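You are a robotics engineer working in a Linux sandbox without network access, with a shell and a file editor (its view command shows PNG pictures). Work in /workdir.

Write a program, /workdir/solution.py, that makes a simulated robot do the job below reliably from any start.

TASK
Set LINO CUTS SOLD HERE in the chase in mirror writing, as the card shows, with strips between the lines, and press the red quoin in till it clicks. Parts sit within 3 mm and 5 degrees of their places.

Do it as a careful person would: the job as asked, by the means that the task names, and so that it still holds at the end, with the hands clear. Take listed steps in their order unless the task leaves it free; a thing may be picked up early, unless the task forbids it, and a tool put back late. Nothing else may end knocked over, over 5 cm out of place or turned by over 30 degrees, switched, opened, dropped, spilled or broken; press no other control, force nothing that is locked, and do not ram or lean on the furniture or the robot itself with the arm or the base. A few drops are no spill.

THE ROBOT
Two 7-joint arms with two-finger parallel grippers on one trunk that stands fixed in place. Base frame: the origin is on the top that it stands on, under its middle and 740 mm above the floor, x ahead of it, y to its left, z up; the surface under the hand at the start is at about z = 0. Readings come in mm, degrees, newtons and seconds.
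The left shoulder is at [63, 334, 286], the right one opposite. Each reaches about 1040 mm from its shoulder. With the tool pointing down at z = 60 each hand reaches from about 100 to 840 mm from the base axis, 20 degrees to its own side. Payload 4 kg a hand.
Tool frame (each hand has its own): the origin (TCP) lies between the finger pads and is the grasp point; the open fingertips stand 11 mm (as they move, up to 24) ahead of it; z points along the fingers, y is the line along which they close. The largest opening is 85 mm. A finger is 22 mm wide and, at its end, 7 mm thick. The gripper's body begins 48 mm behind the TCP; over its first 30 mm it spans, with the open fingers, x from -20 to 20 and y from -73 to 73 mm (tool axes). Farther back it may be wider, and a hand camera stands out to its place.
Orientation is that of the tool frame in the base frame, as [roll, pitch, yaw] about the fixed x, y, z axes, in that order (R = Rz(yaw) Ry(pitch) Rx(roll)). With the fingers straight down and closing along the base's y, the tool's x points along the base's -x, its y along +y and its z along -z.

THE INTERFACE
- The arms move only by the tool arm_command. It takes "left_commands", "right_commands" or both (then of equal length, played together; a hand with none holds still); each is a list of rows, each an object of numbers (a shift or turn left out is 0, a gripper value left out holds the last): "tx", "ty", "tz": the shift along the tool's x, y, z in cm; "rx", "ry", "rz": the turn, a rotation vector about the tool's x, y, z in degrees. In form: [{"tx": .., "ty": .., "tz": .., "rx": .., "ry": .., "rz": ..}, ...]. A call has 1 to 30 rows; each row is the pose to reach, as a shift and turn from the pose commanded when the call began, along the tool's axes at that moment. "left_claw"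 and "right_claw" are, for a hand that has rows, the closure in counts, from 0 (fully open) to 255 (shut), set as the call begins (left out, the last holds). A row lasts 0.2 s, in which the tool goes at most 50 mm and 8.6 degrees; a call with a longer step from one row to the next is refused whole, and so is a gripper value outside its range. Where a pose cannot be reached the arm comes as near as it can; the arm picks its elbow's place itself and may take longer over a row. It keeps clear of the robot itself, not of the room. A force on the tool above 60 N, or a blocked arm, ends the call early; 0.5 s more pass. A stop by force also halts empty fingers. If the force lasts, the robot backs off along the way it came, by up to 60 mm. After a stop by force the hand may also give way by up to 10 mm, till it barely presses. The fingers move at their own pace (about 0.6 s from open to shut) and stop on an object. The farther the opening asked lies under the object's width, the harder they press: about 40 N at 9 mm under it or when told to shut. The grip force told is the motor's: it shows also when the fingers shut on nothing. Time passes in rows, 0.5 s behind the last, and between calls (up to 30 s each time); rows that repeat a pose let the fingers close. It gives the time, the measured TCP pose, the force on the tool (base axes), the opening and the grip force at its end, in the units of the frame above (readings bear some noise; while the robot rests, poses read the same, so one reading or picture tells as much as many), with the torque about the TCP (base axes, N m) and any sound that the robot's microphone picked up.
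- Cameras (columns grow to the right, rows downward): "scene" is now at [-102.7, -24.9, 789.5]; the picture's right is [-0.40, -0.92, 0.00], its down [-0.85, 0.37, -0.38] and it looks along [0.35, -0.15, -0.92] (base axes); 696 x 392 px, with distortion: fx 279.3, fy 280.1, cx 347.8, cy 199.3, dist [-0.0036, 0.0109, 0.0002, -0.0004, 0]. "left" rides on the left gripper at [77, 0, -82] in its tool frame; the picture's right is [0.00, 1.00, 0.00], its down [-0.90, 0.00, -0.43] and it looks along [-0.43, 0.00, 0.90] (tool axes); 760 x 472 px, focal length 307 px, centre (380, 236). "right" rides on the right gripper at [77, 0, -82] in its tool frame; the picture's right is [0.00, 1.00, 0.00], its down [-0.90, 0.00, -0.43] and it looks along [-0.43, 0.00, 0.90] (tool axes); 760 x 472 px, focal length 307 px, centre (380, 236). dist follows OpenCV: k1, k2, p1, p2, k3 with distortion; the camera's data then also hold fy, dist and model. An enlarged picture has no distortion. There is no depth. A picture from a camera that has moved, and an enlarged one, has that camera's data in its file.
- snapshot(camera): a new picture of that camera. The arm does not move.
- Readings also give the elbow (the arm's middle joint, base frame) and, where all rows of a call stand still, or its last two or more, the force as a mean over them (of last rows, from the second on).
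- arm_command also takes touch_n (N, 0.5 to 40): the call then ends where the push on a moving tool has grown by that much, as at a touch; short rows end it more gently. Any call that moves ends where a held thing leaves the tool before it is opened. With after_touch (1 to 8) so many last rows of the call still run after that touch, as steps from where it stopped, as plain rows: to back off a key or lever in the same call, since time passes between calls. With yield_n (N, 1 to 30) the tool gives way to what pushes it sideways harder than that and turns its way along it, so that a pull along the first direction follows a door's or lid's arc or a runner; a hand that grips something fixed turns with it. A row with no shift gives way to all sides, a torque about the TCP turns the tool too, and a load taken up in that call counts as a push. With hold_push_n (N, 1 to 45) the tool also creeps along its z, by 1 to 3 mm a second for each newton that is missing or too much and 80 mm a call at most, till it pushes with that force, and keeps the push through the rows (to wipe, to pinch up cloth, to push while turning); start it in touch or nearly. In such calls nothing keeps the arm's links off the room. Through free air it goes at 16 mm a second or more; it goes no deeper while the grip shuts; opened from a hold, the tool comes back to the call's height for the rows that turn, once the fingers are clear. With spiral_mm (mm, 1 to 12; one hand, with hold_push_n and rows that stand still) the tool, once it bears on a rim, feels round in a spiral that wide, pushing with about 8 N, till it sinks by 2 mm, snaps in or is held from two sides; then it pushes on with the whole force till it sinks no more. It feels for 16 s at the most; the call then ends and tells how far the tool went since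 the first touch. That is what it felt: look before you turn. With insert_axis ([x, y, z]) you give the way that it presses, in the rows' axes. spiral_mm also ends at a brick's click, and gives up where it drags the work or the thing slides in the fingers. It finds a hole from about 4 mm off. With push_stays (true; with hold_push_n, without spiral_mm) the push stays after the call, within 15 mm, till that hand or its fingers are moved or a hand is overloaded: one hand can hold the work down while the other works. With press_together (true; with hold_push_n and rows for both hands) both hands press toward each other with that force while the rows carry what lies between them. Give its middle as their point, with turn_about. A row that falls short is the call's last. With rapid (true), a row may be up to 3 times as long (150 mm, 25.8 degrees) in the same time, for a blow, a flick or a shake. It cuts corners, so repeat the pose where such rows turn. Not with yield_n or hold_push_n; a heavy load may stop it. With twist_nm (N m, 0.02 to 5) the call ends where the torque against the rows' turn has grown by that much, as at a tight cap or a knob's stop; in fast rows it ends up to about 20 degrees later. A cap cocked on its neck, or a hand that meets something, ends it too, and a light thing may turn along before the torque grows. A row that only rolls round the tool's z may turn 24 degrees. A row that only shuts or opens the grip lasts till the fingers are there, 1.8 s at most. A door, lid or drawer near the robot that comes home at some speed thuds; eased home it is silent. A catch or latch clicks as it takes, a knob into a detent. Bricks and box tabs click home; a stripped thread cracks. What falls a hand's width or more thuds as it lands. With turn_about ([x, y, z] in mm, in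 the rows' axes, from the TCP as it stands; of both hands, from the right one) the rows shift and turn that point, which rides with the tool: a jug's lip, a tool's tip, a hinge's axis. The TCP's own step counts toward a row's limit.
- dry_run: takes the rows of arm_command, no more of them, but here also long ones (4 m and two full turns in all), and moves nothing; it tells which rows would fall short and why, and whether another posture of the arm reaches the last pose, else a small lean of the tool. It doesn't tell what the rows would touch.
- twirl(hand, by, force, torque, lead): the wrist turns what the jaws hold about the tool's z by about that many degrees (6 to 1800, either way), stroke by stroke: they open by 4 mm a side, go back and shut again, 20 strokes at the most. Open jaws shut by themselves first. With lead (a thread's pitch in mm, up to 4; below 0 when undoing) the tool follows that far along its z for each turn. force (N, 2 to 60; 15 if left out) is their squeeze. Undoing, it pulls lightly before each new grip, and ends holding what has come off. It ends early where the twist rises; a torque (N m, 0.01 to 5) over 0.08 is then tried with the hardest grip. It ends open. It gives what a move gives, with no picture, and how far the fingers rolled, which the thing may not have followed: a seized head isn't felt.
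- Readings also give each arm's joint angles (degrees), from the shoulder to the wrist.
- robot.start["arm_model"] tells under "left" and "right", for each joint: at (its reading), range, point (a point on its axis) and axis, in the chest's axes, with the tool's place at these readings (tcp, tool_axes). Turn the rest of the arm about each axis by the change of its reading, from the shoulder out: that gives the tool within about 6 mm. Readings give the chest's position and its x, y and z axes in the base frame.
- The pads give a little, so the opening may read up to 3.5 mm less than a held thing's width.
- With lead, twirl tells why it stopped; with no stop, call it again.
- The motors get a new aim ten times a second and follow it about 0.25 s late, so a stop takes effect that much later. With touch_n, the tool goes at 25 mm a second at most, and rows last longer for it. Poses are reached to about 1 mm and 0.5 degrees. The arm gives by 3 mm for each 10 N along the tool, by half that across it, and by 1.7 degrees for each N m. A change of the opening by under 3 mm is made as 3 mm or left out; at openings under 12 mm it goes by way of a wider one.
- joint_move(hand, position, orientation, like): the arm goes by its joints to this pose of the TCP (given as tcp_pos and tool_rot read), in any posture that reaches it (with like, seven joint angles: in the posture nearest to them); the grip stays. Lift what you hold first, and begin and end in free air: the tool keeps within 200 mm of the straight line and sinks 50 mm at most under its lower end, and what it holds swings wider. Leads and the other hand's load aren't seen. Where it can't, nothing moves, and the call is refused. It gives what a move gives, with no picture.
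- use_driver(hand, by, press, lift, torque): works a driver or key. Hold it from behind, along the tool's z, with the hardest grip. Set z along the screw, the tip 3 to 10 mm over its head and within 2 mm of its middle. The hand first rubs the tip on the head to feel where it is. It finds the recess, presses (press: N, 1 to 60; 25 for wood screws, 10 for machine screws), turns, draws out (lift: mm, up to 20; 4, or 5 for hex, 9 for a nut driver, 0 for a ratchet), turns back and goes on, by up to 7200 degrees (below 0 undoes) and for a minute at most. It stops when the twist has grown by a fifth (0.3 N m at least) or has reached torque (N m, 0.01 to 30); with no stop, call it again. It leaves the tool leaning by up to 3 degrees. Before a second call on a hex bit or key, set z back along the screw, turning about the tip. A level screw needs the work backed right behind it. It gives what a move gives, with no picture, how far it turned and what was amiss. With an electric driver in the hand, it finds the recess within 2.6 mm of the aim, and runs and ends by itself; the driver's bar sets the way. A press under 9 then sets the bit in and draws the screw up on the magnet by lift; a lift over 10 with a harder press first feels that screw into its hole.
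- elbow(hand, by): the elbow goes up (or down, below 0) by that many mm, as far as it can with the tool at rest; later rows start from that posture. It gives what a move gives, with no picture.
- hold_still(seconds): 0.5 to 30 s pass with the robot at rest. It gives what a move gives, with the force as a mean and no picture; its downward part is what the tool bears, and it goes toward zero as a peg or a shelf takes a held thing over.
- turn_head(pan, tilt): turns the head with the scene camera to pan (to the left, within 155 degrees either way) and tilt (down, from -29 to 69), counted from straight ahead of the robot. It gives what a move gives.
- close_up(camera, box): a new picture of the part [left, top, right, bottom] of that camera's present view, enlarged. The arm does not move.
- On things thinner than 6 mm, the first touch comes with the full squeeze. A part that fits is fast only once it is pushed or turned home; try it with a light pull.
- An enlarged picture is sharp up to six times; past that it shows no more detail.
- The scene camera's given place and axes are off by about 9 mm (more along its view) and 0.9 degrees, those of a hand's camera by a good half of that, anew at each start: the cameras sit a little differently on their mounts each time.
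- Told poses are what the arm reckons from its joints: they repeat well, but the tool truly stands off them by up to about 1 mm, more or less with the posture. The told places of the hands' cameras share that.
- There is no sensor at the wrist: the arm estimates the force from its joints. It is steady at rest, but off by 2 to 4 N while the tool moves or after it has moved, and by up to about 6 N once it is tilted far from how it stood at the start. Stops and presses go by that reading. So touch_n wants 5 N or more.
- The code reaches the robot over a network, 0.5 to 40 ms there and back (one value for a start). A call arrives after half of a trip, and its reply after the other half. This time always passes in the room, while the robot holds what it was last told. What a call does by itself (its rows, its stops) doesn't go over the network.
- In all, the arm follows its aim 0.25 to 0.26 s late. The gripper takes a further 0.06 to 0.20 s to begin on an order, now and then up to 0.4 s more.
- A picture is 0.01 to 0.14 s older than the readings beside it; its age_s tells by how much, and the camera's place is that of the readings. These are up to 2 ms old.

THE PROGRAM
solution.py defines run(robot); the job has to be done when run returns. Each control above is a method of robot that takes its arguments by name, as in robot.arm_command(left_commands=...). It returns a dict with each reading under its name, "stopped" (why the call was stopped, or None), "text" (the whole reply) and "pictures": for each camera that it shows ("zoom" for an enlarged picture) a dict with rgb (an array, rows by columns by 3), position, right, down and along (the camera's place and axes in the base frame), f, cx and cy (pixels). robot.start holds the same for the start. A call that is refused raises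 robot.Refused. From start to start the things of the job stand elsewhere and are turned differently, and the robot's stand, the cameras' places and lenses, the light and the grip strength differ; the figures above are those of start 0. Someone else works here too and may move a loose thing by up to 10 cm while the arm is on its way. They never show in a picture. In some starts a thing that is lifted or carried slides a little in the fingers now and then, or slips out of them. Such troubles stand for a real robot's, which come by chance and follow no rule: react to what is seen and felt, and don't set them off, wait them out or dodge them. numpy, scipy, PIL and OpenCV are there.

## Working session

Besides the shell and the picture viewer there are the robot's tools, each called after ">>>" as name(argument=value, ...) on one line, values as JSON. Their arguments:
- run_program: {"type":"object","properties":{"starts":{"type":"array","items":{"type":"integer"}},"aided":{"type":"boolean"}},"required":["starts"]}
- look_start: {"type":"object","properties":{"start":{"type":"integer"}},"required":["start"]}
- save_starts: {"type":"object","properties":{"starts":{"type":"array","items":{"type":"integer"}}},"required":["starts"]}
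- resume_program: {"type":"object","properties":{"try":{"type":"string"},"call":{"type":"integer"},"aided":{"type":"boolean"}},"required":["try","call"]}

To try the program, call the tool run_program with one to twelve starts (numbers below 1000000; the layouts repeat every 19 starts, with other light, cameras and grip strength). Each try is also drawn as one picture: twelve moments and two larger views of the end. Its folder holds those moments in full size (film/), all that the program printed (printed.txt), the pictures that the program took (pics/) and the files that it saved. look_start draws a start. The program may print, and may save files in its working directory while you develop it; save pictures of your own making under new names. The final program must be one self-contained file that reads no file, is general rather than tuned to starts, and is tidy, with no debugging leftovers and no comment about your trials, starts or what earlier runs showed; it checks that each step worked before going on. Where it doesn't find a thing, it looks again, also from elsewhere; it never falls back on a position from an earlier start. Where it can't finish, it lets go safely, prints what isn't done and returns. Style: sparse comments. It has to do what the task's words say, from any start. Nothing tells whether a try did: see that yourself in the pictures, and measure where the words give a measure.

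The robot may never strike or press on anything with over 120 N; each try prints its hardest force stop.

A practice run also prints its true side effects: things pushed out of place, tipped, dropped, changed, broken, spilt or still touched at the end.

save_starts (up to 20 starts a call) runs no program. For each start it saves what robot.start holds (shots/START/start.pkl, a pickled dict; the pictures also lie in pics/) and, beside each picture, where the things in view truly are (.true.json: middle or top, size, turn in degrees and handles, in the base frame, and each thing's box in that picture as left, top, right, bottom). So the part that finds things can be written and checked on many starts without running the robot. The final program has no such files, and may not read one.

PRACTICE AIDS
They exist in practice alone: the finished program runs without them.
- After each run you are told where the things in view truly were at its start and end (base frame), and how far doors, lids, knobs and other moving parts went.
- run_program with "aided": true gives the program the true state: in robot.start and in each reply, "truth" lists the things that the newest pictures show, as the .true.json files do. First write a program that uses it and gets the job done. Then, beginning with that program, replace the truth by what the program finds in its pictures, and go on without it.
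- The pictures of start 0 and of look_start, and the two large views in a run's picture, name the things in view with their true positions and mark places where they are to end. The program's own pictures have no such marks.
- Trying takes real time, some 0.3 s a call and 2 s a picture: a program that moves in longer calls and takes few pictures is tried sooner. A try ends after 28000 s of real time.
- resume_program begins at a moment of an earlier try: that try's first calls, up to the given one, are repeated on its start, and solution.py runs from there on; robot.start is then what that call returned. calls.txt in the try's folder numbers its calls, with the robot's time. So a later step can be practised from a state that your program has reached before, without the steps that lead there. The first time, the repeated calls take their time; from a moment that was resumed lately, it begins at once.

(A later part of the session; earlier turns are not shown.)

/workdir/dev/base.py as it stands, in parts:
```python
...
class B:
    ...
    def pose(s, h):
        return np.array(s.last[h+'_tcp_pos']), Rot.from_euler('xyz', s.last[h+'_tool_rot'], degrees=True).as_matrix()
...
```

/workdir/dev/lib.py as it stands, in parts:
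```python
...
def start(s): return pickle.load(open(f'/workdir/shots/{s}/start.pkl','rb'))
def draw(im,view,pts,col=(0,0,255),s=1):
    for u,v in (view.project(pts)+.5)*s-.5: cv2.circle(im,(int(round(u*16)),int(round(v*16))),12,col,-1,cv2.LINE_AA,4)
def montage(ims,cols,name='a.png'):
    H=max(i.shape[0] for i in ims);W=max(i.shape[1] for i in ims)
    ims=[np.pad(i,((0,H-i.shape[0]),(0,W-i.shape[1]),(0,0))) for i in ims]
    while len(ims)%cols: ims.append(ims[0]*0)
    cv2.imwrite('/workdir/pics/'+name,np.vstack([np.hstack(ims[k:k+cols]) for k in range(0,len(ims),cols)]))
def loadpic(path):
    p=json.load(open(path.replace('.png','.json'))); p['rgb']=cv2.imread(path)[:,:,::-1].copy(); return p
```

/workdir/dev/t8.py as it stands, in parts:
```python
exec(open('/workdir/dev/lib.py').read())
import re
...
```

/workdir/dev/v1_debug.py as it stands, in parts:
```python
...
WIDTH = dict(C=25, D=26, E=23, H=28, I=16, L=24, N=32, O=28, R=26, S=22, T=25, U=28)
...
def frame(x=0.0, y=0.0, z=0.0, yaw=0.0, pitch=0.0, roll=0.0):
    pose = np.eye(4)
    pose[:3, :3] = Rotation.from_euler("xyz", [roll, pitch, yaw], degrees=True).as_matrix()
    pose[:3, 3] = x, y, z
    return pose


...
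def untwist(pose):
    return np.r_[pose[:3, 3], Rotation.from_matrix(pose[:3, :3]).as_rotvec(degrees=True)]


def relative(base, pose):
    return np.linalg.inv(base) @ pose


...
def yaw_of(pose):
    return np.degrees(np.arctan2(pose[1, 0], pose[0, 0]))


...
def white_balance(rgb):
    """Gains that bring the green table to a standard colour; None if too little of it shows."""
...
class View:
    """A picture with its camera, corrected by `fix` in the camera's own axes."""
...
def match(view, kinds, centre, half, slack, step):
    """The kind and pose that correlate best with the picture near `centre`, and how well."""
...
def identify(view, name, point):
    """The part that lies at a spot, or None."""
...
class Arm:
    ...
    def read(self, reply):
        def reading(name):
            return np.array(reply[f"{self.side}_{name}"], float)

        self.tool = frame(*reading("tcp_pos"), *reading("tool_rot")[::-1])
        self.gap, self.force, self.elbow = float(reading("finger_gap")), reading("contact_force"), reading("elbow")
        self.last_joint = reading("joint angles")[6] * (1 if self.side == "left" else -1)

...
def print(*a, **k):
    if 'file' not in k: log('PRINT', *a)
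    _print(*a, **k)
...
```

```bash
cd /workdir; cat dev/debug.py dev/lib.py dev/build.py; ls runs dev shots | head -80; grep -E "SET|HELD|PRINT|heard" runs/010*/log.txt | cut -c1-220 | head -120
```

```text
import time, pickle, traceback
np.set_printoptions(suppress=True, precision=2, linewidth=200)
_LOG = open('log.txt', 'w'); _N = [0]; _T0 = time.time(); _VIEWS = []
def log(*a): print(f'[{_N[0]} {time.time()-_T0:.0f}s]', *a, file=_LOG, flush=True)
class _Robot:
    def __init__(s, r): s.r = r; s.start = r.start; s.Refused = r.Refused; s.truth = r.start.get('truth')
    def __getattr__(s, name):
        def call(**kw):
            _N[0] += 1
            reply = getattr(s.r, name)(**kw)
            if reply.get('truth'): s.truth = reply['truth']
            extra = {k: v for k, v in reply.items() if not k.startswith(('left', 'right', 'chest', 'head', 'stopped in')) and k not in ('text', 'pictures', 'clock', 'truth') and v}
            if name == 'elbow': log('    elbow', np.round(reply[kw['hand']+'_joint angles']).astype(int), reply[kw['hand']+'_tcp_pos'], extra or '')
            if name == 'arm_command':
                h = 'left' if 'left_commands' in kw else 'right'
                log('   ', h[0], len(kw[h+'_commands']), {k: v for k, v in kw.items() if 'commands' not in k} or '', reply[h+'_tcp_pos'], reply[h+'_tool_rot'], 'F', reply[h+'_contact_force'], 'gap', reply[h+'_finger_gap'], 'q', np.round(reply[h+'_joint angles']).astype(int), extra or '')
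            return reply
        return call
def _trace(cls, name, show=lambda *a, **k: '', after=lambda r, *a, **k: ''):
    f = getattr(cls, name)
    def g(*a, **k):
        log(name, show(*a, **k))
        r = f(*a, **k)
        t = after(r, *a, **k)
        if t: log(name, '->', t)
        return r
    setattr(cls, name, g)
def _p(pose): return np.r_[pose[:3, 3], yaw_of(pose)].round(1)
def _parts(job): return ' '.join(f'{p.kind}({p.pose[0,3]:.0f},{p.pose[1,3]:.0f},{yaw_of(p.pose):.0f})' for p in job.room.loose)
_trace(Job, 'calibrate_hand', lambda j, a: a.side, lambda r, j, a: f'{a.camera.fix} {_p(j.room.chase)}')
_trace(Job, 'get_bearings', after=lambda r, j: f'scene {j.scene.fix} boards { {k: _p(v) for k, v in j.room.boards.items()} } wall {_p(j.room.wall)}')
_trace(Job, 'look_around', lambda j, c: c.name, lambda r, j, c: f'{len(j.room.loose)} {_parts(j)} unclear {[p[:2].round().tolist() for p in j.unclear]}')
_trace(Job, 'search', lambda j, k: k)
_trace(Job, 'find_card')
_trace(Job, 'fetch', lambda j, p, s: s.kind)
_trace(Job, 'pick', lambda j, a, g: f'{a.side} {g.part.kind} {_p(g.part.pose)} tool {state_of(g.part.pose @ g.pose).round()} open {g.opening}', lambda r, j, a, g: f'{_p(g.part.pose)}')
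_trace(Job, 'put_down', lambda j, a, p: _p(p))
_trace(Job, 'place', lambda j, a, s, *r: s.kind)
_trace(Job, 'recover')
_trace(Arm, 'park', lambda a: a.side) if False else None
_fit = View.fit; _SH = []
def _logged_fit(self, edges, pose, reaches, freedom=(50, 50, 0, 0, 0, 30)):
    r = _fit(self, edges, pose, reaches, freedom); _SH.append(float(r[1]))
    who = traceback.extract_stack(limit=2)[0].name
    if who in ('see_chase',) and len(reaches) == 2 and reaches[0] == 2: log('  fit', who, untwist(relative(pose, r[0])), round(r[1], 2))
    return r
View.fit = _logged_fit
_held = Arm.see_held
def _seen(self):
    before = self.held.pose.copy(); first = self.seen is None
    try: _held(self)
    finally: log('  HELD', 'first' if first else 'later', self.held.kind, untwist(relative(before, self.held.pose)), [round(x, 2) for x in _SH[-(1 if first else 8):]])
Arm.see_held = _seen
_check = Job.check
def _checked(self, arm, slot):
    r = _check(self, arm, slot)
    view = arm.camera.wide
    pose, share = _fit(view, letter_edges(slot.kind) if slot.kind in WIDTH else part_edges(slot.kind), self.room.chase @ slot.pose, (3, 2, 1.2), (5, 5, 0, 0, 0, 5))
    log('  SET', slot.kind, untwist(relative(self.room.chase @ slot.pose, pose))[[0, 1, 2, 5]], round(share, 2))
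    return r
Job.check = _checked
_print = print
def print(*a, **k):
    if 'file' not in k: log('PRINT', *a)
    _print(*a, **k)
_run = run
def run(robot):
    _run(_Robot(robot))
    _print(f'calls {_N[0]}, {time.time()-_T0:.0f} s')
import glob,pickle,json,time,sys
for _f in sorted(glob.glob('/workdir/dev/src/*.py')): exec(compile(open(_f).read(),_f,'exec'))
np.set_printoptions(suppress=True,precision=2,linewidth=200)
def truth(s):
    th={}
    for c in ['scene','left','right']:
        for x in json.load(open(f'/workdir/shots/{s}/pics/000_{c}.true.json'))['things']: th[(x['name'],tuple(x['centre']))]=x
    return [(x['name'].split()[1].upper() if 'letter' in x['name'] else x['name'].split()[1],frame(*x['centre'][:2],0,x['yaw'])) for x in th.values()]
def start(s): return pickle.load(open(f'/workdir/shots/{s}/start.pkl','rb'))
def draw(im,view,pts,col=(0,0,255),s=1):
    for u,v in (view.project(pts)+.5)*s-.5: cv2.circle(im,(int(round(u*16)),int(round(v*16))),12,col,-1,cv2.LINE_AA,4)
def montage(ims,cols,name='a.png'):
    H=max(i.shape[0] for i in ims);W=max(i.shape[1] for i in ims)
    ims=[np.pad(i,((0,H-i.shape[0]),(0,W-i.shape[1]),(0,0))) for i in ims]
    while len(ims)%cols: ims.append(ims[0]*0)
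    cv2.imwrite('/workdir/pics/'+name,np.vstack([np.hstack(ims[k:k+cols]) for k in range(0,len(ims),cols)]))
def loadpic(path):
    p=json.load(open(path.replace('.png','.json'))); p['rgb']=cv2.imread(path)[:,:,::-1].copy(); return p
import glob,sys
s=''.join(open(f).read() for f in sorted(glob.glob('/workdir/dev/src/*.py')))
for extra in sys.argv[1:]: s+='\n\n'+open('/workdir/dev/'+extra+'.py').read()
compile(s,'solution.py','exec'); open('/workdir/solution.py','w').write(s); print(len(s.splitlines()),'lines')
dev:
base.py
build.py
col.py
debug.py
fit0.py
fit1.py
fit2.py
gl.py
lib.py
src
t1.py
t2.py
t3.py
t4.py
t5.py
t6.py
t7.py
t8.py
v1_debug.py

runs:
002_start1
003_start6
004_start6
005_start6
006_start6
007_start6
008_start6
009_start6
010_start6

shots:
0
1
10
11
12
13
14
15
16
17
18
2
3
4
5
6
7
8
9
[57 79s]   HELD first L [-0.43 -0.15  0.   -0.   -0.   -0.24] [0.94]
[61 84s]   HELD later L [-0.35 -0.27 -0.28  0.09 -0.27 -0.02] [0.93, 0.82, 0.27, 0.45, 0.45, 0.45, 0.0, 0.0]
[66 91s]   SET L [-0.66 -0.36 -0.   -0.07] 0.87
[68 93s] PRINT Trying again: there is no room to grip the I that way.
[81 108s]   HELD first I [ 0.12  0.53  0.    0.   -0.    1.53] [0.85]
[86 115s]   HELD later I [-0.81  0.42  0.21 -0.06  0.07 -0.09] [0.75, 0.2, 0.19, 0.15, 0.0, 0.0, 0.0, 0.25]
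[91 122s]   SET I [-1.21 -0.21 -0.    0.53] 1.0
[101 133s]   HELD first N [ 0.83 -0.45  0.   -0.   -0.   -0.39] [0.8]
[106 141s]   HELD later N [-0.56 -0.45 -0.04  0.07 -0.2   0.03] [0.87, 0.85, 0.1, 0.11, 0.09, 0.07, 0.0, 0.06]
[111 148s]   SET N [ 0.15  0.04 -0.   -0.21] 0.77
[119 157s]   HELD first O [-0.06  0.37  0.   -0.   -0.   -0.42] [0.81]
[125 165s]   HELD later O [-0.01 -0.2   0.54  0.17 -0.46  0.01] [0.77, 0.6, 0.52, 0.19, 0.1, 0.08, 0.0, 0.08]
[130 173s]   SET O [ 0.49 -0.13 -0.   -1.55] 0.85
[132 176s] PRINT Trying again: the strip is not where it was.
[147 192s]   HELD first strip [ 0.07  0.16  0.   -0.   -0.   -0.27] [0.9]
[151 198s]   HELD later strip [-0.09 -0.26  0.4   0.22 -0.11 -0.06] [1.0, 1.0, 1.0, 1.0, 0.9, 0.62, 0.37, 0.36]
[161 215s]   SET strip [-2.31  0.2  -0.   -0.05] 1.0
[172 229s]   HELD first C [ 0.69 -0.45  0.   -0.   -0.   -0.38] [0.77]
[184 246s]   HELD first C [-0.1  -0.5   0.    0.   -0.   -0.76] [0.86]
[190 257s]   HELD later C [ 0.33 -0.25 -0.25  0.09 -0.06 -0.09] [0.81, 0.69, 0.46, 0.18, 0.11, 0.08, 0.0, 0.0]
[195 264s]   SET C [-0.24 -0.39 -0.    1.69] 0.73
[201 270s]   HELD first U [-0.46 -0.19  0.   -0.    0.   -0.09] [0.78]
[206 276s]   HELD later U [ 0.51 -0.11  0.33  0.17  0.26 -0.06] [0.83, 0.79, 0.41, 0.17, 0.17, 0.23, 0.09, 0.1]
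[211 283s]   SET U [-0.49 -0.46 -0.   -0.63] 0.62
[217 289s]   HELD first T [-0.36 -0.96  0.    0.    0.   -1.17] [0.96]
[222 296s]   HELD later T [-0.08 -0.06  0.03  0.09  0.14  0.06] [0.87, 0.87, 0.32, 0.24, 0.23, 0.0, 0.0, 0.0]
[227 304s]   SET T [ 0.17 -0.02 -0.   -0.03] 0.97
[240 320s]   HELD first S [-0.97 -0.13  0.   -0.   -0.   -1.32] [0.93]
[257 343s]   HELD first S [ 0.2  -2.16  0.    0.    0.    0.17] [0.76]
[262 350s]   HELD later S [-2.21 -0.46  0.11 -0.13  0.35 -0.01] [0.83, 0.83, 0.66, 0.1, 0.14, 0.11, 0.1, 0.06]
[267 359s]   SET S [ 0.22 -0.19 -0.    0.87] 0.93
[273 366s]   HELD first strip [-0.23  0.1   0.   -0.   -0.    1.29] [1.0]
[277 372s]   HELD later strip [ 0.07  2.47 -0.17  0.07  0.09 -0.12] [0.9, 0.9, 0.89, 0.77, 0.8, 0.47, 0.47, 0.48]
[287 389s]   SET strip [ 0.38 -0.01  0.   -0.1 ] 0.99
[301 408s]   HELD first S [ 0.13 -2.69  0.    0.    0.   -0.14] [0.81]
[316 429s]   HELD first S [-0.27  1.24  0.   -0.   -0.    1.63] [0.86]
[320 434s]   HELD later S [-0.29  0.77  0.1   0.02 -0.27  0.02] [0.85, 0.86, 0.39, 0.18, 0.15, 0.11, 0.0, 0.0]
[325 442s]   SET S [ 0.42 -0.07 -0.    1.42] 0.78
[331 448s]   HELD first O [ 0.45 -1.75  0.    0.    0.    0.93] [0.78]
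[336 455s]   HELD later O [-0.52  2.25  0.57  0.13  0.5   0.02] [0.8, 0.71, 0.54, 0.13, 0.14, 0.15, 0.14, 0.1]
[341 464s]   SET O [-0.32 -0.39  0.    0.19] 0.81
[354 480s]   HELD first L [ 0.28  0.37  0.   -0.    0.    0.2 ] [0.62]
[359 487s]   HELD later L [-0.11 -0.76  0.07  0.1   0.   -0.06] [0.84, 0.8, 0.33, 0.32, 0.2, 0.2, 0.17, 0.28]
[364 496s]   SET L [ 0.4  -0.19 -0.   -0.24] 0.96
[371 503s]   HELD first D [-0.04 -0.02  0.   -0.   -0.   -0.52] [0.82]
[376 509s]   HELD later D [-0.36  0.38  0.3   0.05  0.25  0.04] [0.9, 0.89, 0.89, 0.24, 0.24, 0.0, 0.0, 0.0]
[381 520s]   SET D [-1.28 -0.36 -0.   -0.12] 0.76
[387 526s]   HELD first strip [-0.3  -1.28  0.    0.   -0.   -0.64] [1.0]
[394 537s]   HELD later strip [ 0.35  0.07  0.28  0.17  0.05 -0.12] [1.0, 1.0, 0.87, 0.71, 0.68, 0.65, 0.33, 0.33]
[404 559s]   SET strip [ 1.02  0.03 -0.    0.02] 1.0
[416 577s]   HELD first H [-0.46  1.33  0.   -0.   -0.    0.86] [0.88]
[423 588s]   HELD later H [ 2.36  2.22  0.57  0.18 -0.32  0.01] [0.78, 0.78, 0.23, 0.22, 0.21, 0.19, 0.19, 0.11]
[428 596s]   SET H [-0.17 -0.98 -0.   -0.43] 0.78
[434 603s]   HELD first E [-0.44  2.46  0.   -0.    0.    1.64] [0.86]
[438 609s]   HELD later E [ 0.5  -0.32  0.12 -0.06  0.05 -0.11] [0.77, 0.75, 0.31, 0.26, 0.2, 0.15, 0.16, 0.09]
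[443 619s]   SET E [-1.78 -0.48 -0.   -0.45] 0.99
[451 631s] PRINT Trying again: the R is not where it was.
[468 650s]   HELD first R [0. 0. 0. 0. 0. 0.] [0.48]
[468 650s] PRINT Trying again: the R does not sit well in the fingers.
[487 676s]   HELD first R [-0.22  0.73  0.   -0.    0.    2.45] [0.84]
[495 687s]   HELD later R [ 2.36  2.12 -0.04  0.1   0.27 -0.07] [0.78, 0.77, 0.21, 0.15, 0.1, 0.12, 0.1, 0.0]
[500 697s]   SET R [ 0.07 -0.59 -0.   -0.13] 0.88
[514 716s]   HELD first E [-1.5  -0.75  0.   -0.   -0.    0.89] [0.85]
[526 732s]   HELD first E [-0.88  2.39  0.   -0.    0.    1.73] [0.91]
[530 738s]   HELD later E [ 1.74 -0.32  0.69  0.01 -0.03  0.01] [0.83, 0.83, 0.43, 0.3, 0.23, 0.21, 0.2, 0.16]
[535 753s]   SET E [ 0.07 -0.24 -0.    0.11] 0.99
[544 763s]   HELD first quoin [ 1.06 -0.64 -0.    0.   -0.    0.51] [0.77]
[551 775s]   HELD later quoin [ 1.38  2.76 -0.07  0.22  0.06  0.04] [0.73, 0.74, 0.74, 0.4, 0.4, 0.4, 0.0, 0.0]
[558 803s] PRINT press 1.160448719716804 [-2.3 -2.3  4.5] None [] ['stopped', 'text', 'clock', 'chest position', 'chest axes', 'head pan, tilt', 'pictures']
[559 806s] PRINT press 1.0604487197168027 [-2.6 -3.6  8.5] None [] ['stopped', 'text', 'clock', 'chest position', 'chest axes', 'head pan, tilt', 'pictures']
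[560 809s]     r 3 {'touch_n': 40} [231.1, 108.4, 59.7] [-180.0, 0.0, 100.6] F [-2.7, -4.0, 10.3] gap 0.0 q [ 59  41 -15 100  15  41  19] {'heard': 'snap'}
[560 809s] PRINT press 0.16044871971680408 [-2.7 -4.  10.3] None [] ['stopped', 'text', 'clock', 'chest position', 'chest axes', 'head pan, tilt', 'heard', 'pictures']
[561 811s] PRINT press 0.06044871971680266 [-3.  -5.8 14.8] fell short [] ['stopped', 'text', 'clock', 'chest position', 'chest axes', 'head pan, tilt', 'pictures']
[562 814s] PRINT press 0.06044871971680266 [-3.5 -6.9 18.9] None [] ['stopped', 'text', 'clock', 'chest position', 'chest axes', 'head pan, tilt', 'pictures']
[563 816s] PRINT press 0.06044871971680266 [-4.  -8.2 23. ] None [] ['stopped', 'text', 'clock', 'chest position', 'chest axes', 'head pan, tilt', 'pictures']
[564 819s] PRINT press 0.06044871971680266 [-4.4 -9.3 27. ] fell short [] ['stopped', 'text', 'clock', 'chest position', 'chest axes', 'head pan, tilt', 'pictures']
[565 821s] PRINT press 0.06044871971680266 [ -4.7 -10.6  31.1] None [] ['stopped', 'text', 'clock', 'chest position', 'chest axes', 'head pan, tilt', 'pictures']
[566 824s] PRINT press -0.039551280283198764 [ -5.1 -11.9  35.1] None [] ['stopped', 'text', 'clock', 'chest position', 'chest axes', 'head pan, tilt', 'pictures']
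[567 827s] PRINT press -0.039551280283198764 [ -5.6 -13.1  39.1] None [] ['stopped', 'text', 'clock', 'chest position', 'chest axes', 'head pan, tilt', 'pictures']
[568 829s] PRINT press -0.039551280283198764 [ -6.1 -14.3  43.1] fell short [] ['stopped', 'text', 'clock', 'chest position', 'chest axes', 'head pan, tilt', 'pictures']
[569 832s] PRINT press -0.039551280283198764 [ -6.5 -15.6  47.2] None [] ['stopped', 'text', 'clock', 'chest position', 'chest axes', 'head pan, tilt', 'pictures']
[571 837s]   SET quoin [ 0.87 -1.56  0.    0.21] 1.0
[575 843s] PRINT Done.
```

View /workdir/start0/pics/000_scene.png

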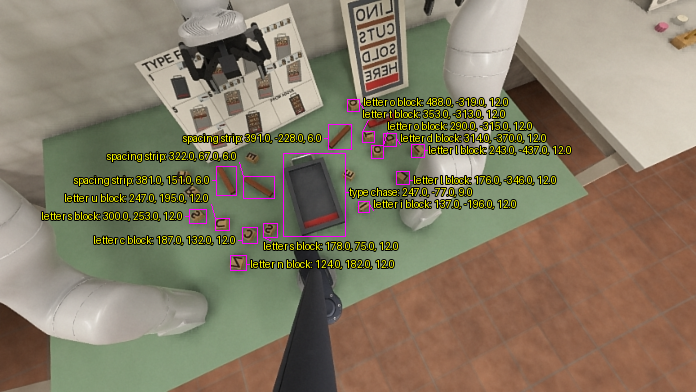

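```bash
cd /workdir; ls runs/010_start6 | head -20; ls runs/010_start6/film; ls runs/010_start6/pics | wc -l; ls runs/010_start6/pics | sed -n 1,60p | tr '\n' ' '; sed -n 1,12p runs/010_start6/calls.txt | cut -c1-200; grep -n -B6 -A3 "PRINT Trying" runs/010_start6/log.txt | cut -c1-230
```

```text
calls.txt
film
film.png
log.txt
pics
printed.txt
solution.py
00_0s.png
01_41s.png
02_89s.png
03_133s.png
04_212s.png
05_286s.png
06_460s.png
07_559s.png
08_696s.png
09_764s.png
10_804s.png
11_965s.png
306
000_left.json 000_left.png 000_right.json 000_right.png 000_scene.json 000_scene.png 002_scene.json 002_scene.png 011_scene.json 011_scene.png 015_left.json 015_left.png 017_left.json 017_left.png 020_left.json 020_left.png 022_left.json 022_left.png 025_left.json 025_left.png 035_right.json 035_right.png 038_right.json 038_right.png 042_right.json 042_right.png 046_right.json 046_right.png 049_right.json 049_right.png 055_zoom.json 055_zoom.png 056_scene.json 056_scene.png 057_scene.json 057_scene.png 058_zoom.json 058_zoom.png 059_zoom.json 059_zoom.png 060_zoom.json 060_zoom.png 061_zoom.json 061_zoom.png 062_zoom.json 062_zoom.png 067_zoom.json 067_zoom.png 072_zoom.json 072_zoom.png 076_left.json 076_left.png 077_zoom.json 077_zoom.png 083_left.json 083_left.png 085_zoom.json 085_zoom.png 090_scene.json 090_scene.png 1 1.2 s turn_head
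2 1.2 s snapshot
3 6.4 s arm_command
4 10.6 s arm_command
5 12.0 s elbow
6 15.9 s arm_command
7 18.2 s elbow
8 18.3 s snapshot
9 23.2 s arm_command
10 27.4 s arm_command
11 27.4 s snapshot
12 30.9 s arm_command
53-[64 89s]     l 3 {'left_claw': 142} [395.1, 99.4, 43.4] [179.8, 0.5, -80.4] F [-0.5, 0.5, 1.8] gap 38.0 q [ 35  36   0 113   0  31  46] 
54-[65 90s]     l 3  [396.0, 99.6, 65.7] [179.9, 0.5, -80.4] F [-0.7, -0.4, -0.1] gap 38.0 q [ 35  34   0 112   0  34  46] 
55-[66 91s]   fit see_chase [ 0.21  0.39  0.22 -0.04 -0.18  0.04] 0.95
56-[66 91s]   SET L [-0.66 -0.36 -0.   -0.07] 0.87
57-[66 91s] pick left I [153.1 -94.    0.   74.1] tool [155. -89.  37.  74.   0.   0.] open 54
58-[67 92s]     l 11 {'left_claw': 94} [153.7, -87.9, 78.5] [-179.8, 0.2, -106.1] F [-0.6, 0.2, -0.2] gap 54.0 q [ 74  34  -4 108   4  38  25] 
59:[68 93s] PRINT Trying again: there is no room to grip the I that way.
60-[68 93s] recover 
61-[69 95s]     l 16  [172.6, 257.3, 235.5] [179.1, 0.9, -29.1] F [-0.4, -1.2, -0.3] gap 54.0 q [ 50 -21  12 136   4  66 -11] 
62-[70 97s]     l 16  [135.5, 610.5, 400.3] [179.9, 0.0, 75.3] F [-1.4, -0.9, -0.2] gap 54.0 q [ 22 -25  64  94  23  97 -32] 
--
128-[128 172s]     l 3 {'left_claw': 142} [384.9, 170.6, 41.9] [-179.8, -1.0, 99.7] F [-0.2, 0.1, -0.6] gap 38.0 q [  43   35   23  122  -26   28 -101] 
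129-[129 173s]     l 3  [384.7, 170.6, 65.0] [-179.9, -0.9, 99.7] F [-0.2, 0.7, 0.6] gap 38.0 q [  45   32   25  121  -23   32 -103] 
130-[130 173s]   fit see_chase [-0.11 -0.21  0.05  0.14  0.18  0.07] 0.97
131-[130 173s]   SET O [ 0.49 -0.13 -0.   -1.55] 0.85
132-[130 173s] pick left strip [290.  -43.2  -0.  163.7] tool [290. -43.  29. 164.   0.   0.] open 40
133-[131 175s]     l 18 {'left_claw': 136} [289.3, -43.0, 70.6] [-180.0, -0.1, -16.3] F [-0.4, -0.2, -0.1] gap 40.8 q [ 55  36  -5 106   5  38 -46] 
134:[132 176s] PRINT Trying again: the strip is not where it was.
135-[132 176s] recover 
136-[133 177s]     l 2  [290.3, -43.3, 77.5] [180.0, -0.2, -16.2] F [-1.8, 0.8, -0.4] gap 40.8 q [ 55  35  -5 106   5  39 -46] 
137-[134 178s]     l 12  [208.0, 298.6, 246.9] [179.8, 0.3, 31.7] F [-1.0, -1.4, 0.4] gap 40.8 q [ 32 -20  14 133   5  66 -53] 
--
493-[445 622s]     r 13  [193.0, -267.8, 245.6] [-180.0, -0.1, 8.4] F [-0.5, 0.5, -1.2] gap 38.0 q [ 40 -20  10 134   4  66 -24] 
494-[446 624s]     r 13  [135.9, -609.9, 401.6] [179.7, -0.1, -74.9] F [-3.4, 0.4, -0.2] gap 38.0 q [ 19 -23  64  94  21  96 -29] 
495-[447 625s]     elbow [ -4 -11  59  94  10  92 -13] [136.2, -609.9, 401.2] 
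496-[448 627s] pick left R [223.3 455.2   0.  105.4] tool [ 231.  457.   32. -165.   -5.   19.] open 50
497-[449 629s]     l 13 {'left_claw': 106} [230.6, 457.1, 73.7] [-179.9, 20.0, 15.3] F [-1.3, -0.2, -1.6] gap 49.2 q [ -4  31  35 131 -15  42  35] 
498-[450 630s]     elbow [ -7  30  30 131 -11  42  31] [230.7, 457.4, 73.8] 
499:[451 631s] PRINT Trying again: the R is not where it was.
500-[451 631s] recover 
501-[452 631s]     l 2  [231.2, 457.2, 78.6] [-180.0, 19.9, 15.4] F [-1.0, -1.3, -0.6] gap 49.2 q [ -7  29  30 131 -11  43  30] 
502-[453 632s]     elbow [-14  28  20 131  -5  42  23] [231.5, 457.5, 78.7] 
--
511-[462 645s]     r 19 {'right_claw': 94} [226.5, 443.6, 71.0] [179.8, 29.8, -75.3] F [-1.6, 0.2, 1.9] gap 54.0 q [  61   66  -29   52   14   40 -152] 
512-[463 645s]     elbow [  66   64  -14   52   -7   40 -141] [227.2, 443.6, 71.9] 
513-[465 647s]     r 3  [231.6, 445.4, 57.6] [179.8, 29.9, -74.4] F [-1.9, 1.8, 1.6] gap 54.0 q [  66   66  -15   51   -7   40 -139] 
514-[466 648s]     r 8 {'touch_n': 8} [231.0, 445.7, 29.6] [179.8, 29.9, -74.3] F [-0.7, 2.4, 2.7] gap 54.0 q [  66   68  -15   51   -7   37 -138] 
515-[467 649s]     r 3 {'right_claw': 201} [231.8, 446.1, 30.1] [179.9, 30.2, -74.3] F [0.0, 2.6, 4.7] gap 30.0 q [  66   68  -15   52   -7   37 -138] 
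516-[468 650s]   HELD first R [0. 0. 0. 0. 0. 0.] [0.48]
517:[468 650s] PRINT Trying again: the R does not sit well in the fingers.
518-[468 650s] recover 
519-[469 651s]     r 5  [230.7, 446.0, 71.8] [179.9, 30.1, -74.2] F [-1.6, 1.7, -1.6] gap 30.0 q [  66   65  -14   51   -7   40 -139] 
520-[470 652s] put_down [325.   0.   0. 120.]
```

```bash
cd /workdir; python3 - <<'E'
import json,glob
fs=sorted(glob.glob('runs/010_start6/pics/*_zoom.json'))
import numpy as np
for f in fs:
    p=json.load(open(f)); pos=np.array(p['position'])
    if np.linalg.norm(pos[:2]-(290,-43))<90 or np.linalg.norm(pos[:2]-(225,455))<130: print(f,pos,p['f'])
E
```

```text
runs/010_start6/pics/159_zoom.json [362.7 -64.7 152.4] 398.6
runs/010_start6/pics/171_zoom.json [216.5 -21.8 152.5] 398.6
runs/010_start6/pics/176_zoom.json [210.1 -20.5 110. ] 490.9
runs/010_start6/pics/212_zoom.json [232.2 -39.3 160. ] 766.2
runs/010_start6/pics/217_zoom.json [230.6 -38.7 118.7] 1074.6
runs/010_start6/pics/248_zoom.json [215.7  -5.2 160.2] 766.2
runs/010_start6/pics/252_zoom.json [209.7  -4.7 117.8] 1072.7
runs/010_start6/pics/337_zoom.json [203.4 353.7 168.8] 766.2
runs/010_start6/pics/341_zoom.json [205.8 355.5 126.4] 1072.7
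runs/010_start6/pics/378_zoom.json [316.   32.9 159.2] 1072.7
runs/010_start6/pics/498_zoom.json [327.  483.7 124.2] 766.2
runs/010_start6/pics/511_zoom.json [256.  339.4 104.2] 767.0
runs/010_start6/pics/515_zoom.json [262.2 341.8  61.7] 1069.6
runs/010_start6/pics/530_zoom.json [365.1 -68.1 159.4] 766.2
runs/010_start6/pics/534_zoom.json [367.8 -66.2 118.2] 1069.6
```

View /workdir/runs/010_start6/film.png

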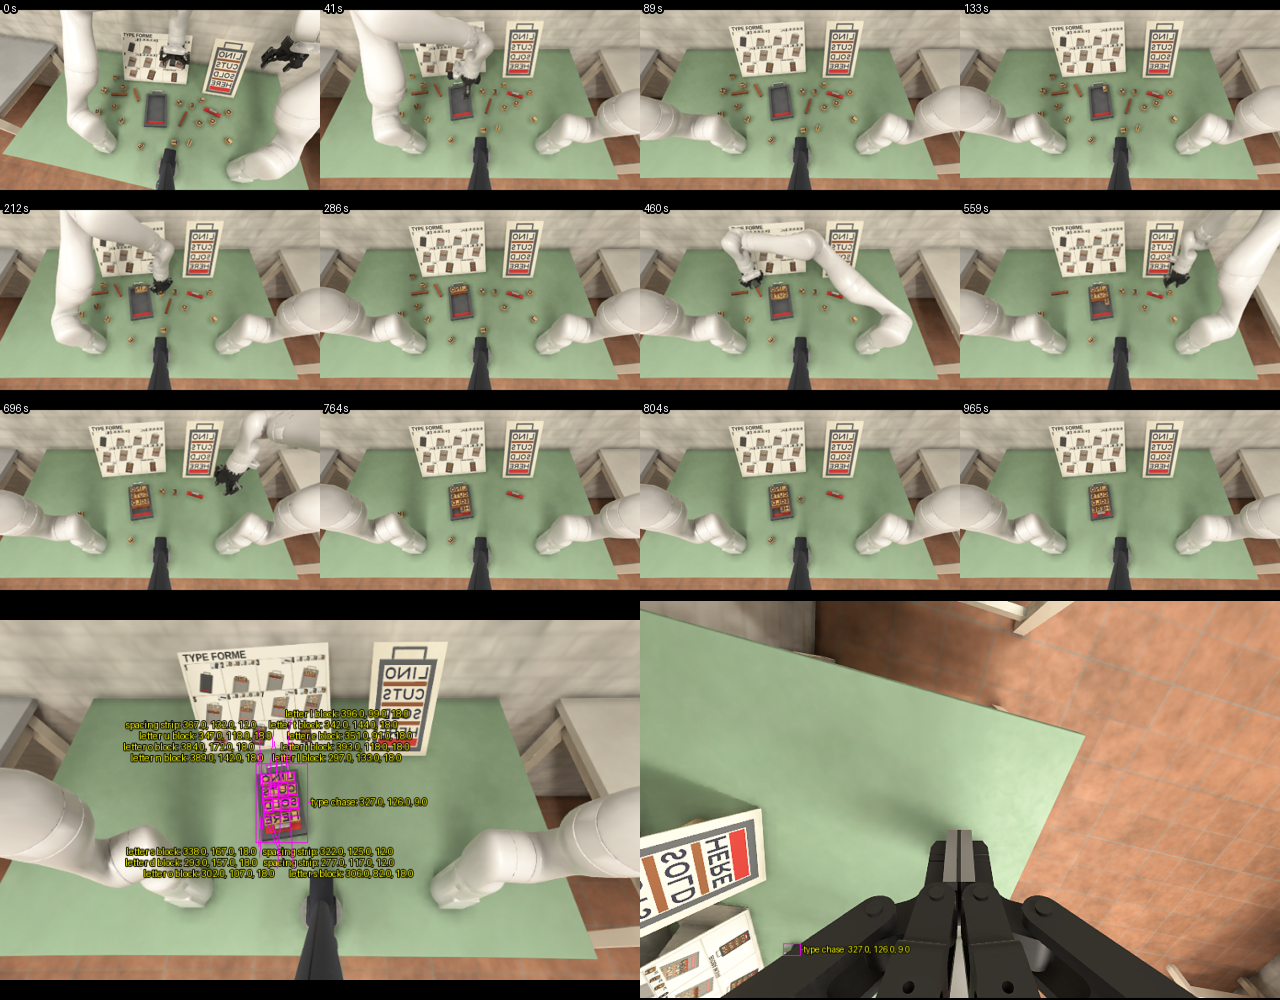

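```bash
cd /workdir; cat > dev/t9.py <<'E'
exec(open('/workdir/dev/lib.py').read())
ims=[]
for n,name,pt in ((159,'strip',(290,-43.2,0)),(498,'wood',(223.3,455.2,0)),(515,'wood',(223,440,0))):
    p=loadpic(f'runs/010_start6/pics/{n}_zoom.json'.replace('.json','.png'))
    g=white_balance(p['rgb']); v=View(p,np.zeros(6),g if g is not None else 1)
    pt=np.array(pt,float)
    if name=='wood': print(match(v, tuple(WIDTH), np.r_[pt[:2], 21.5], 21, 13.5, 1.5))
    else: print(match(v, (name,), np.r_[pt[:2], 7], 66, 48, 3.0))
    r=identify(v,name,pt); print(n, r and (r.kind,r.pose[:2,3],yaw_of(r.pose)))
    im=p['rgb'][:,:,::-1].copy(); draw(im,v,pt[None]); ims.append(im)
montage(ims,2)
E
python3 dev/t9.py
```

```text
('strip', array([[ -0.42,  -0.91,   0.  , 335.  ],
       [  0.91,  -0.42,   0.  , -85.2 ],
       [  0.  ,   0.  ,   1.  ,   0.  ],
       [  0.  ,   0.  ,   0.  ,   1.  ]]), np.float32(0.23200038))
159 None
('R', array([[ -0.26,  -0.97,   0.  , 227.8 ],
       [  0.97,  -0.26,   0.  , 456.7 ],
       [  0.  ,   0.  ,   1.  ,   0.  ],
       [  0.  ,   0.  ,   0.  ,   1.  ]]), np.float32(0.54927737))
498 None
('L', array([[ -0.87,   0.5 ,   0.  , 230.5 ],
       [ -0.5 ,  -0.87,   0.  , 429.5 ],
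       [  0.  ,   0.  ,   1.  ,   0.  ],
       [  0.  ,   0.  ,   0.  ,   1.  ]]), np.float32(0.38825202))
515 None
```

View /workdir/pics/a.png

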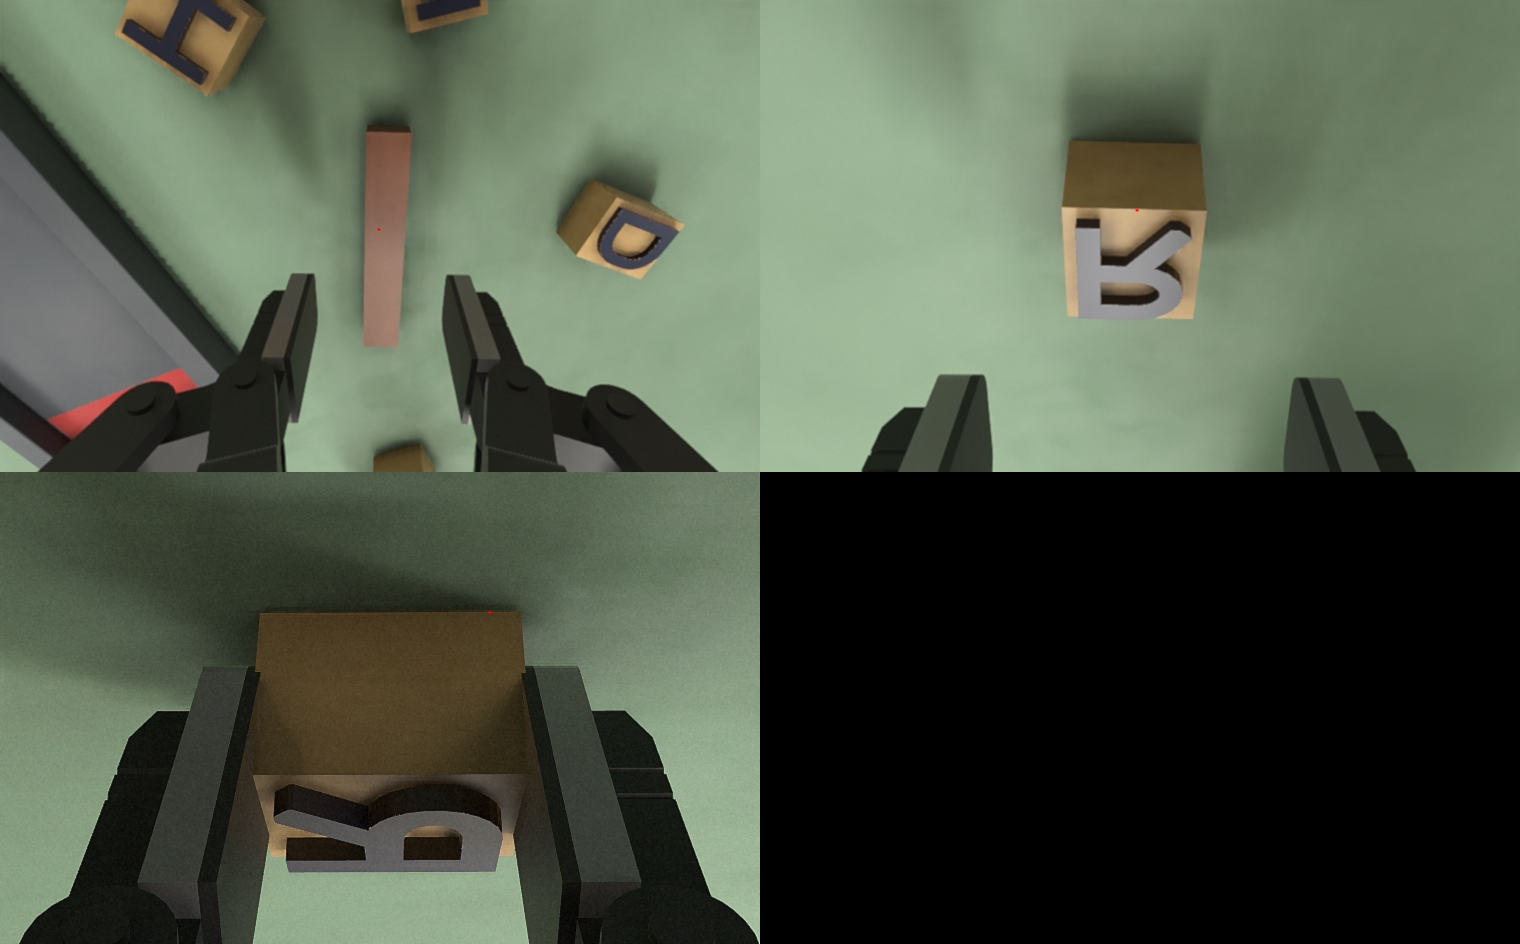

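```bash
cd /workdir; head -30 dev/t1.py dev/t2.py dev/t3.py dev/t8.py | cut -c1-200; cat > dev/t10.py <<'E'
exec(open('/workdir/dev/lib.py').read())
for s in range(19):
    st=start(s); out=[]
    for side in ('left','right'):
        tool=frame(*st[side+'_tcp_pos'],*st[side+'_tool_rot'][::-1]); p=st['pictures'][side]
        v=View(p,np.zeros(6),1); m=relative(tool,v.told)
        out.append(np.r_[m[:3,3],untwist(relative(frame(77,0,-82)@frame(pitch=-25.5)@frame(yaw=90),m))[3:],p['f']])
    print(s,*out)
E
python3 dev/t10.py
```

```text
==> dev/t1.py <==
exec(open('/workdir/dev/lib.py').read())
ims=[]
for s in range(19):
    d=start(s); T=truth(s); t=time.time()
    p=d['pictures']['scene']; v=View(p,np.zeros(6),white_balance(p['rgb']))
    ch=find_chase(v); tc=[x for k,x in T if k=='chase'][0]@frame(yaw=0)
    B=find_boards(v)
    im=p['rgb'][:,:,::-1].copy()
    for n,b in B.items():
        w,h=BOARDS[n]; cv2.polylines(im,[v.project(apply(b,on_board(np.array([-1,1,1,-1])*w/2,np.array([0,0,h,h])))).round().astype(int)],True,(255,0,0),1)
    sp=spots(v,(np.array([-200,-850]),np.array([1100,850])))
    for n,q in sp: cv2.circle(im,tuple(v.project(q).round().astype(int)),3,dict(wood=(255,255,255),strip=(255,255,0),quoin=(255,0,255))[n],-1)
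    ims.append(im[:300,100:630])
    line=f'{s} chase {None if ch is None else (ch[:2,3]-apply(tc,[0,-16.3,0])[:2],round(wrap(yaw_of(ch)-yaw_of(tc)),1))} {list(B)} {time.time()-t:.1f}s'
    for h in('left','right'):
        p=d['pictures'][h]; g=white_balance(p['rgb'])
        if g is None: continue
        v=View(p,np.zeros(6),g); v.mask_fingers(frame(*d[h+'_tcp_pos'],*d[h+'_tool_rot'][::-1]),85)
        for n,q in spots(v,(np.array([-200,-850]),np.array([1100,850]))):
            P=identify(v,n,q)
            if P is None: line+=' -'+n[0]; continue
            k,x=min(T,key=lambda t:apart(t[1],P.pose))
            if apart(x,P.pose)>15: line+=' ('+P.kind+')'; continue
            e=wrap(yaw_of(P.pose)-yaw_of(x)); e=wrap(2*e)/2 if k in SYMMETRIC else e
            line+=' '+P.kind[0]+('' if k==P.kind and abs(e)<3 else f'!!{k},{e:.0f}')
    print(line)
montage(ims[:10],3);montage(ims[10:],3,'b.png')

==> dev/t2.py <==
exec(open('/workdir/dev/lib.py').read())
L=pickle.load(open('/workdir/runs/004_start6/log.pkl','rb'))+[l for l in pickle.load(open('/workdir/runs/006_start6/log.pkl','rb')) if l['tag']=='r']
def mk(l,fix=np.zeros(6)):
    v=View(l['pic'],fix,G[l['hand']]); v.mask_fingers(frame(*l['pos'],*l['rot'][::-1]),l['gap']); return v
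G={'left':white_balance(L[4]['pic']['rgb']),'right':white_balance(L[34]['pic']['rgb'])}
V=[mk(l) for l in L if l['tag']=='chase']; t=time.time()
ch=find_chase(V[0]); fix,ch,e=calibrate(V,ch,True); print(fix,untwist(ch),e,time.time()-t)
for l in L:
    if l['tag'] in('chase','chasez'):
        v=mk(l,fix); p,sh=v.fit(chase_edges(),ch,(3,1.5),(50,50,3,0,0,30)); print(untwist(relative(ch,p))[[0,1,2,5]],round(sh,2),end=' ')
print()
ims=[]
for l in L:
    if len(l['tag'])==1 or l['tag'] in('strip','quoin'):
        v=mk(l,fix if l['hand']=='left' else np.zeros(6)); c=v.pose[:3,3]+v.pose[:3,2]*(20-v.pose[2,3])/v.pose[2,2]
        Ps=[identify(v,n,q) for n,q in spots(v,(c[:2]-80,c[:2]+80))]; Ps=[P for P in Ps if P and P.kind.lower()==l['tag']]
        if not Ps: print('none',l['tag']); continue
        P=Ps[0]; E=part_edges(P.kind); p,sh=v.fit(E,P.pose,(1,1),(3,3,3,0,0,3))
        m,px,ac,vis=v.edge_points(E,p,1); r=((v.project(apply(p,m))-px)*ac).sum(1)*v.grain(p[:3,3])
        print(P.kind,untwist(p)[[0,1,2,5]],round(sh,2),np.percentile(r,[2,25,50,75,98]))
        if P.kind=='quoin':
            im=l['pic']['rgb'][:,:,::-1].copy(); draw(im,v,apply(p,m),(0,255,0))
            for z in (12,KNOB[2]): draw(im,v,apply(p,np.c_[rectangle(20,6,2)[0],np.full(56,z)]),(255,0,0))
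            ims.append(im[60:400,120:620])
montage(ims,2)

==> dev/t3.py <==
exec(open('/workdir/dev/lib.py').read())
L=pickle.load(open('/workdir/runs/004_start6/log.pkl','rb'))
g=white_balance(L[34]['pic']['rgb'])
V=[View(l['pic'],np.zeros(6),g) for l in L if l['tag']=='quoin']
# hand-picked knob top corners, per view
for h in (10,11,12,13,14,15):
  for w in (21,22,23):
    SIZE['quoin']=(100,w,h); part_edges.cache_clear(); out=[]
    for v in V:
        E=part_edges('quoin'); p,sh=v.fit(E,frame(361,-208.7,0,70.7),(5,3,2,1.5,1.5),(50,50,5,0,0,30))
        m,px,ac,vis=v.edge_points(E,p,2); r=((v.project(apply(p,m))-px)*ac).sum(1)*v.grain(p[:3,3]); out+=[p[2,3],np.abs(r).mean()]
    if w==22: print(h,w,np.array(out))

==> dev/t8.py <==
exec(open('/workdir/dev/lib.py').read())
import re
MOUNT=frame(77,0,-82)@frame(pitch=-25.5)@frame(yaw=90); print(untwist(MOUNT))
for run in ('009','010'):
  tools={'l':[], 'r':[]}
  for l in open(f'runs/{run}_start6/log.txt'):
    m=re.match(r'\[(\d+) \d+s\]     ([lr]) \d+ .*?\[([-\d., ]+)\] \[([-\d., ]+)\] F',l)
    if m: tools[m[2]].append(frame(*eval(m[3]),*eval(m[4])[::-1]))
    m=re.match(r'.*elbow \[.*?\] \[([-\d., ]+)\]',l)
  for h in('left','right'):
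    for mode in (0,1):
        V=[]
        for f in sorted(glob.glob(f'runs/{run}_start6/pics/*_{h}.png'))[1:6]:
            p=loadpic(f); v=View(p,np.zeros(6),white_balance(p['rgb']))
            T=min(tools[h[0]],key=lambda T:np.linalg.norm(apply(T,[77,0,-82])-v.told[:3,3])+50*np.linalg.norm(T[:3,1]-v.told[:3,0]))
            if mode: v.told=v.pose=T@MOUNT
            v.mask_fingers(T,85); V.append(v)
        seen=[v.fit(chase_edges(),frame(310,123,0,-80),(9,5,3,1.5))[0] for v in V]
        fix,ch,e=calibrate(V,seen); print(run,h,mode,fix,untwist(ch)[[0,1,5]],round(e,3))
0 [ 76.4    0.3  -82.    -0.05   0.03   0.08 306.8 ] [ 78.     1.04 -81.5   -0.04  -0.01   0.03 306.8 ]
1 [ 76.9    0.3  -81.8   -0.04  -0.01   0.03 306.8 ] [ 77.96  -1.54 -81.14  -0.03   0.03   0.   306.8 ]
2 [ 77.1   -0.4  -81.8    0.07   0.04   0.1  306.8 ] [ 75.16   0.47 -81.43   0.08   0.     0.04 306.8 ]
3 [ 77.2   -0.13 -81.8    0.03   0.04   0.04 306.8 ] [ 75.58  -0.41 -81.34  -0.01   0.03   0.08 306.8 ]
4 [ 77.    -0.2  -81.2    0.04   0.03  -0.04 306.8 ] [ 75.44   0.57 -81.37   0.     0.04  -0.06 306.8 ]
5 [ 76.8    0.47 -81.6    0.03   0.06  -0.07 306.8 ] [ 78.3   -0.2  -81.4    0.06   0.04   0.03 306.8 ]
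6 [ 77.3   -0.1  -81.8   -0.07   0.03   0.01 306.8 ] [ 75.7   -0.91 -81.4   -0.11   0.04  -0.08 306.8 ]
7 [ 76.6    0.1  -81.7   -0.13  -0.01   0.   306.8 ] [ 78.36   1.01 -81.54  -0.06  -0.01  -0.02 306.8 ]
8 [ 76.6    0.36 -81.6    0.01   0.02  -0.04 306.8 ] [ 78.44  -0.5  -81.06  -0.03  -0.02   0.01 306.8 ]
9 [ 76.6   -0.4  -81.8    0.08   0.03   0.05 306.8 ] [ 76.3    1.4  -81.1    0.02   0.04   0.09 306.8 ]
10 [ 77.2    0.4  -82.2    0.08   0.04   0.05 306.8 ] [ 76.96  -1.63 -81.33   0.07   0.07  -0.01 306.8 ]
11 [ 77.     0.6  -81.7    0.03  -0.04  -0.04 306.8 ] [ 78.1   -1.52 -81.01   0.05  -0.04  -0.08 306.8 ]
12 [ 77.06  -0.43 -81.83   0.04  -0.01  -0.12 306.8 ] [ 75.36  -0.1  -81.43   0.07  -0.07  -0.06 306.8 ]
13 [ 76.9    0.77 -81.6    0.06   0.01   0.05 306.8 ] [ 77.16  -1.53 -81.43   0.08  -0.     0.06 306.8 ]
14 [ 77.04  -0.56 -81.67  -0.12  -0.    -0.02 306.8 ] [ 75.02   1.21 -81.16  -0.05  -0.01  -0.03 306.8 ]
15 [ 76.4    0.2  -81.7    0.08  -0.01   0.06 306.8 ] [ 78.66   0.46 -81.34   0.11   0.04   0.01 306.8 ]
16 [ 77.1   -0.13 -81.7    0.06  -0.    -0.1  306.8 ] [ 75.3    0.37 -81.3    0.13  -0.06  -0.06 306.8 ]
17 [ 76.4    0.4  -81.6    0.04   0.05  -0.07 306.8 ] [ 78.36   0.7  -81.44   0.01   0.06  -0.07 306.8 ]
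18 [ 76.6   -0.1  -81.7    0.05  -0.03  -0.03 306.8 ] [ 78.9    0.2  -81.2    0.01  -0.03  -0.01 306.8 ]
```

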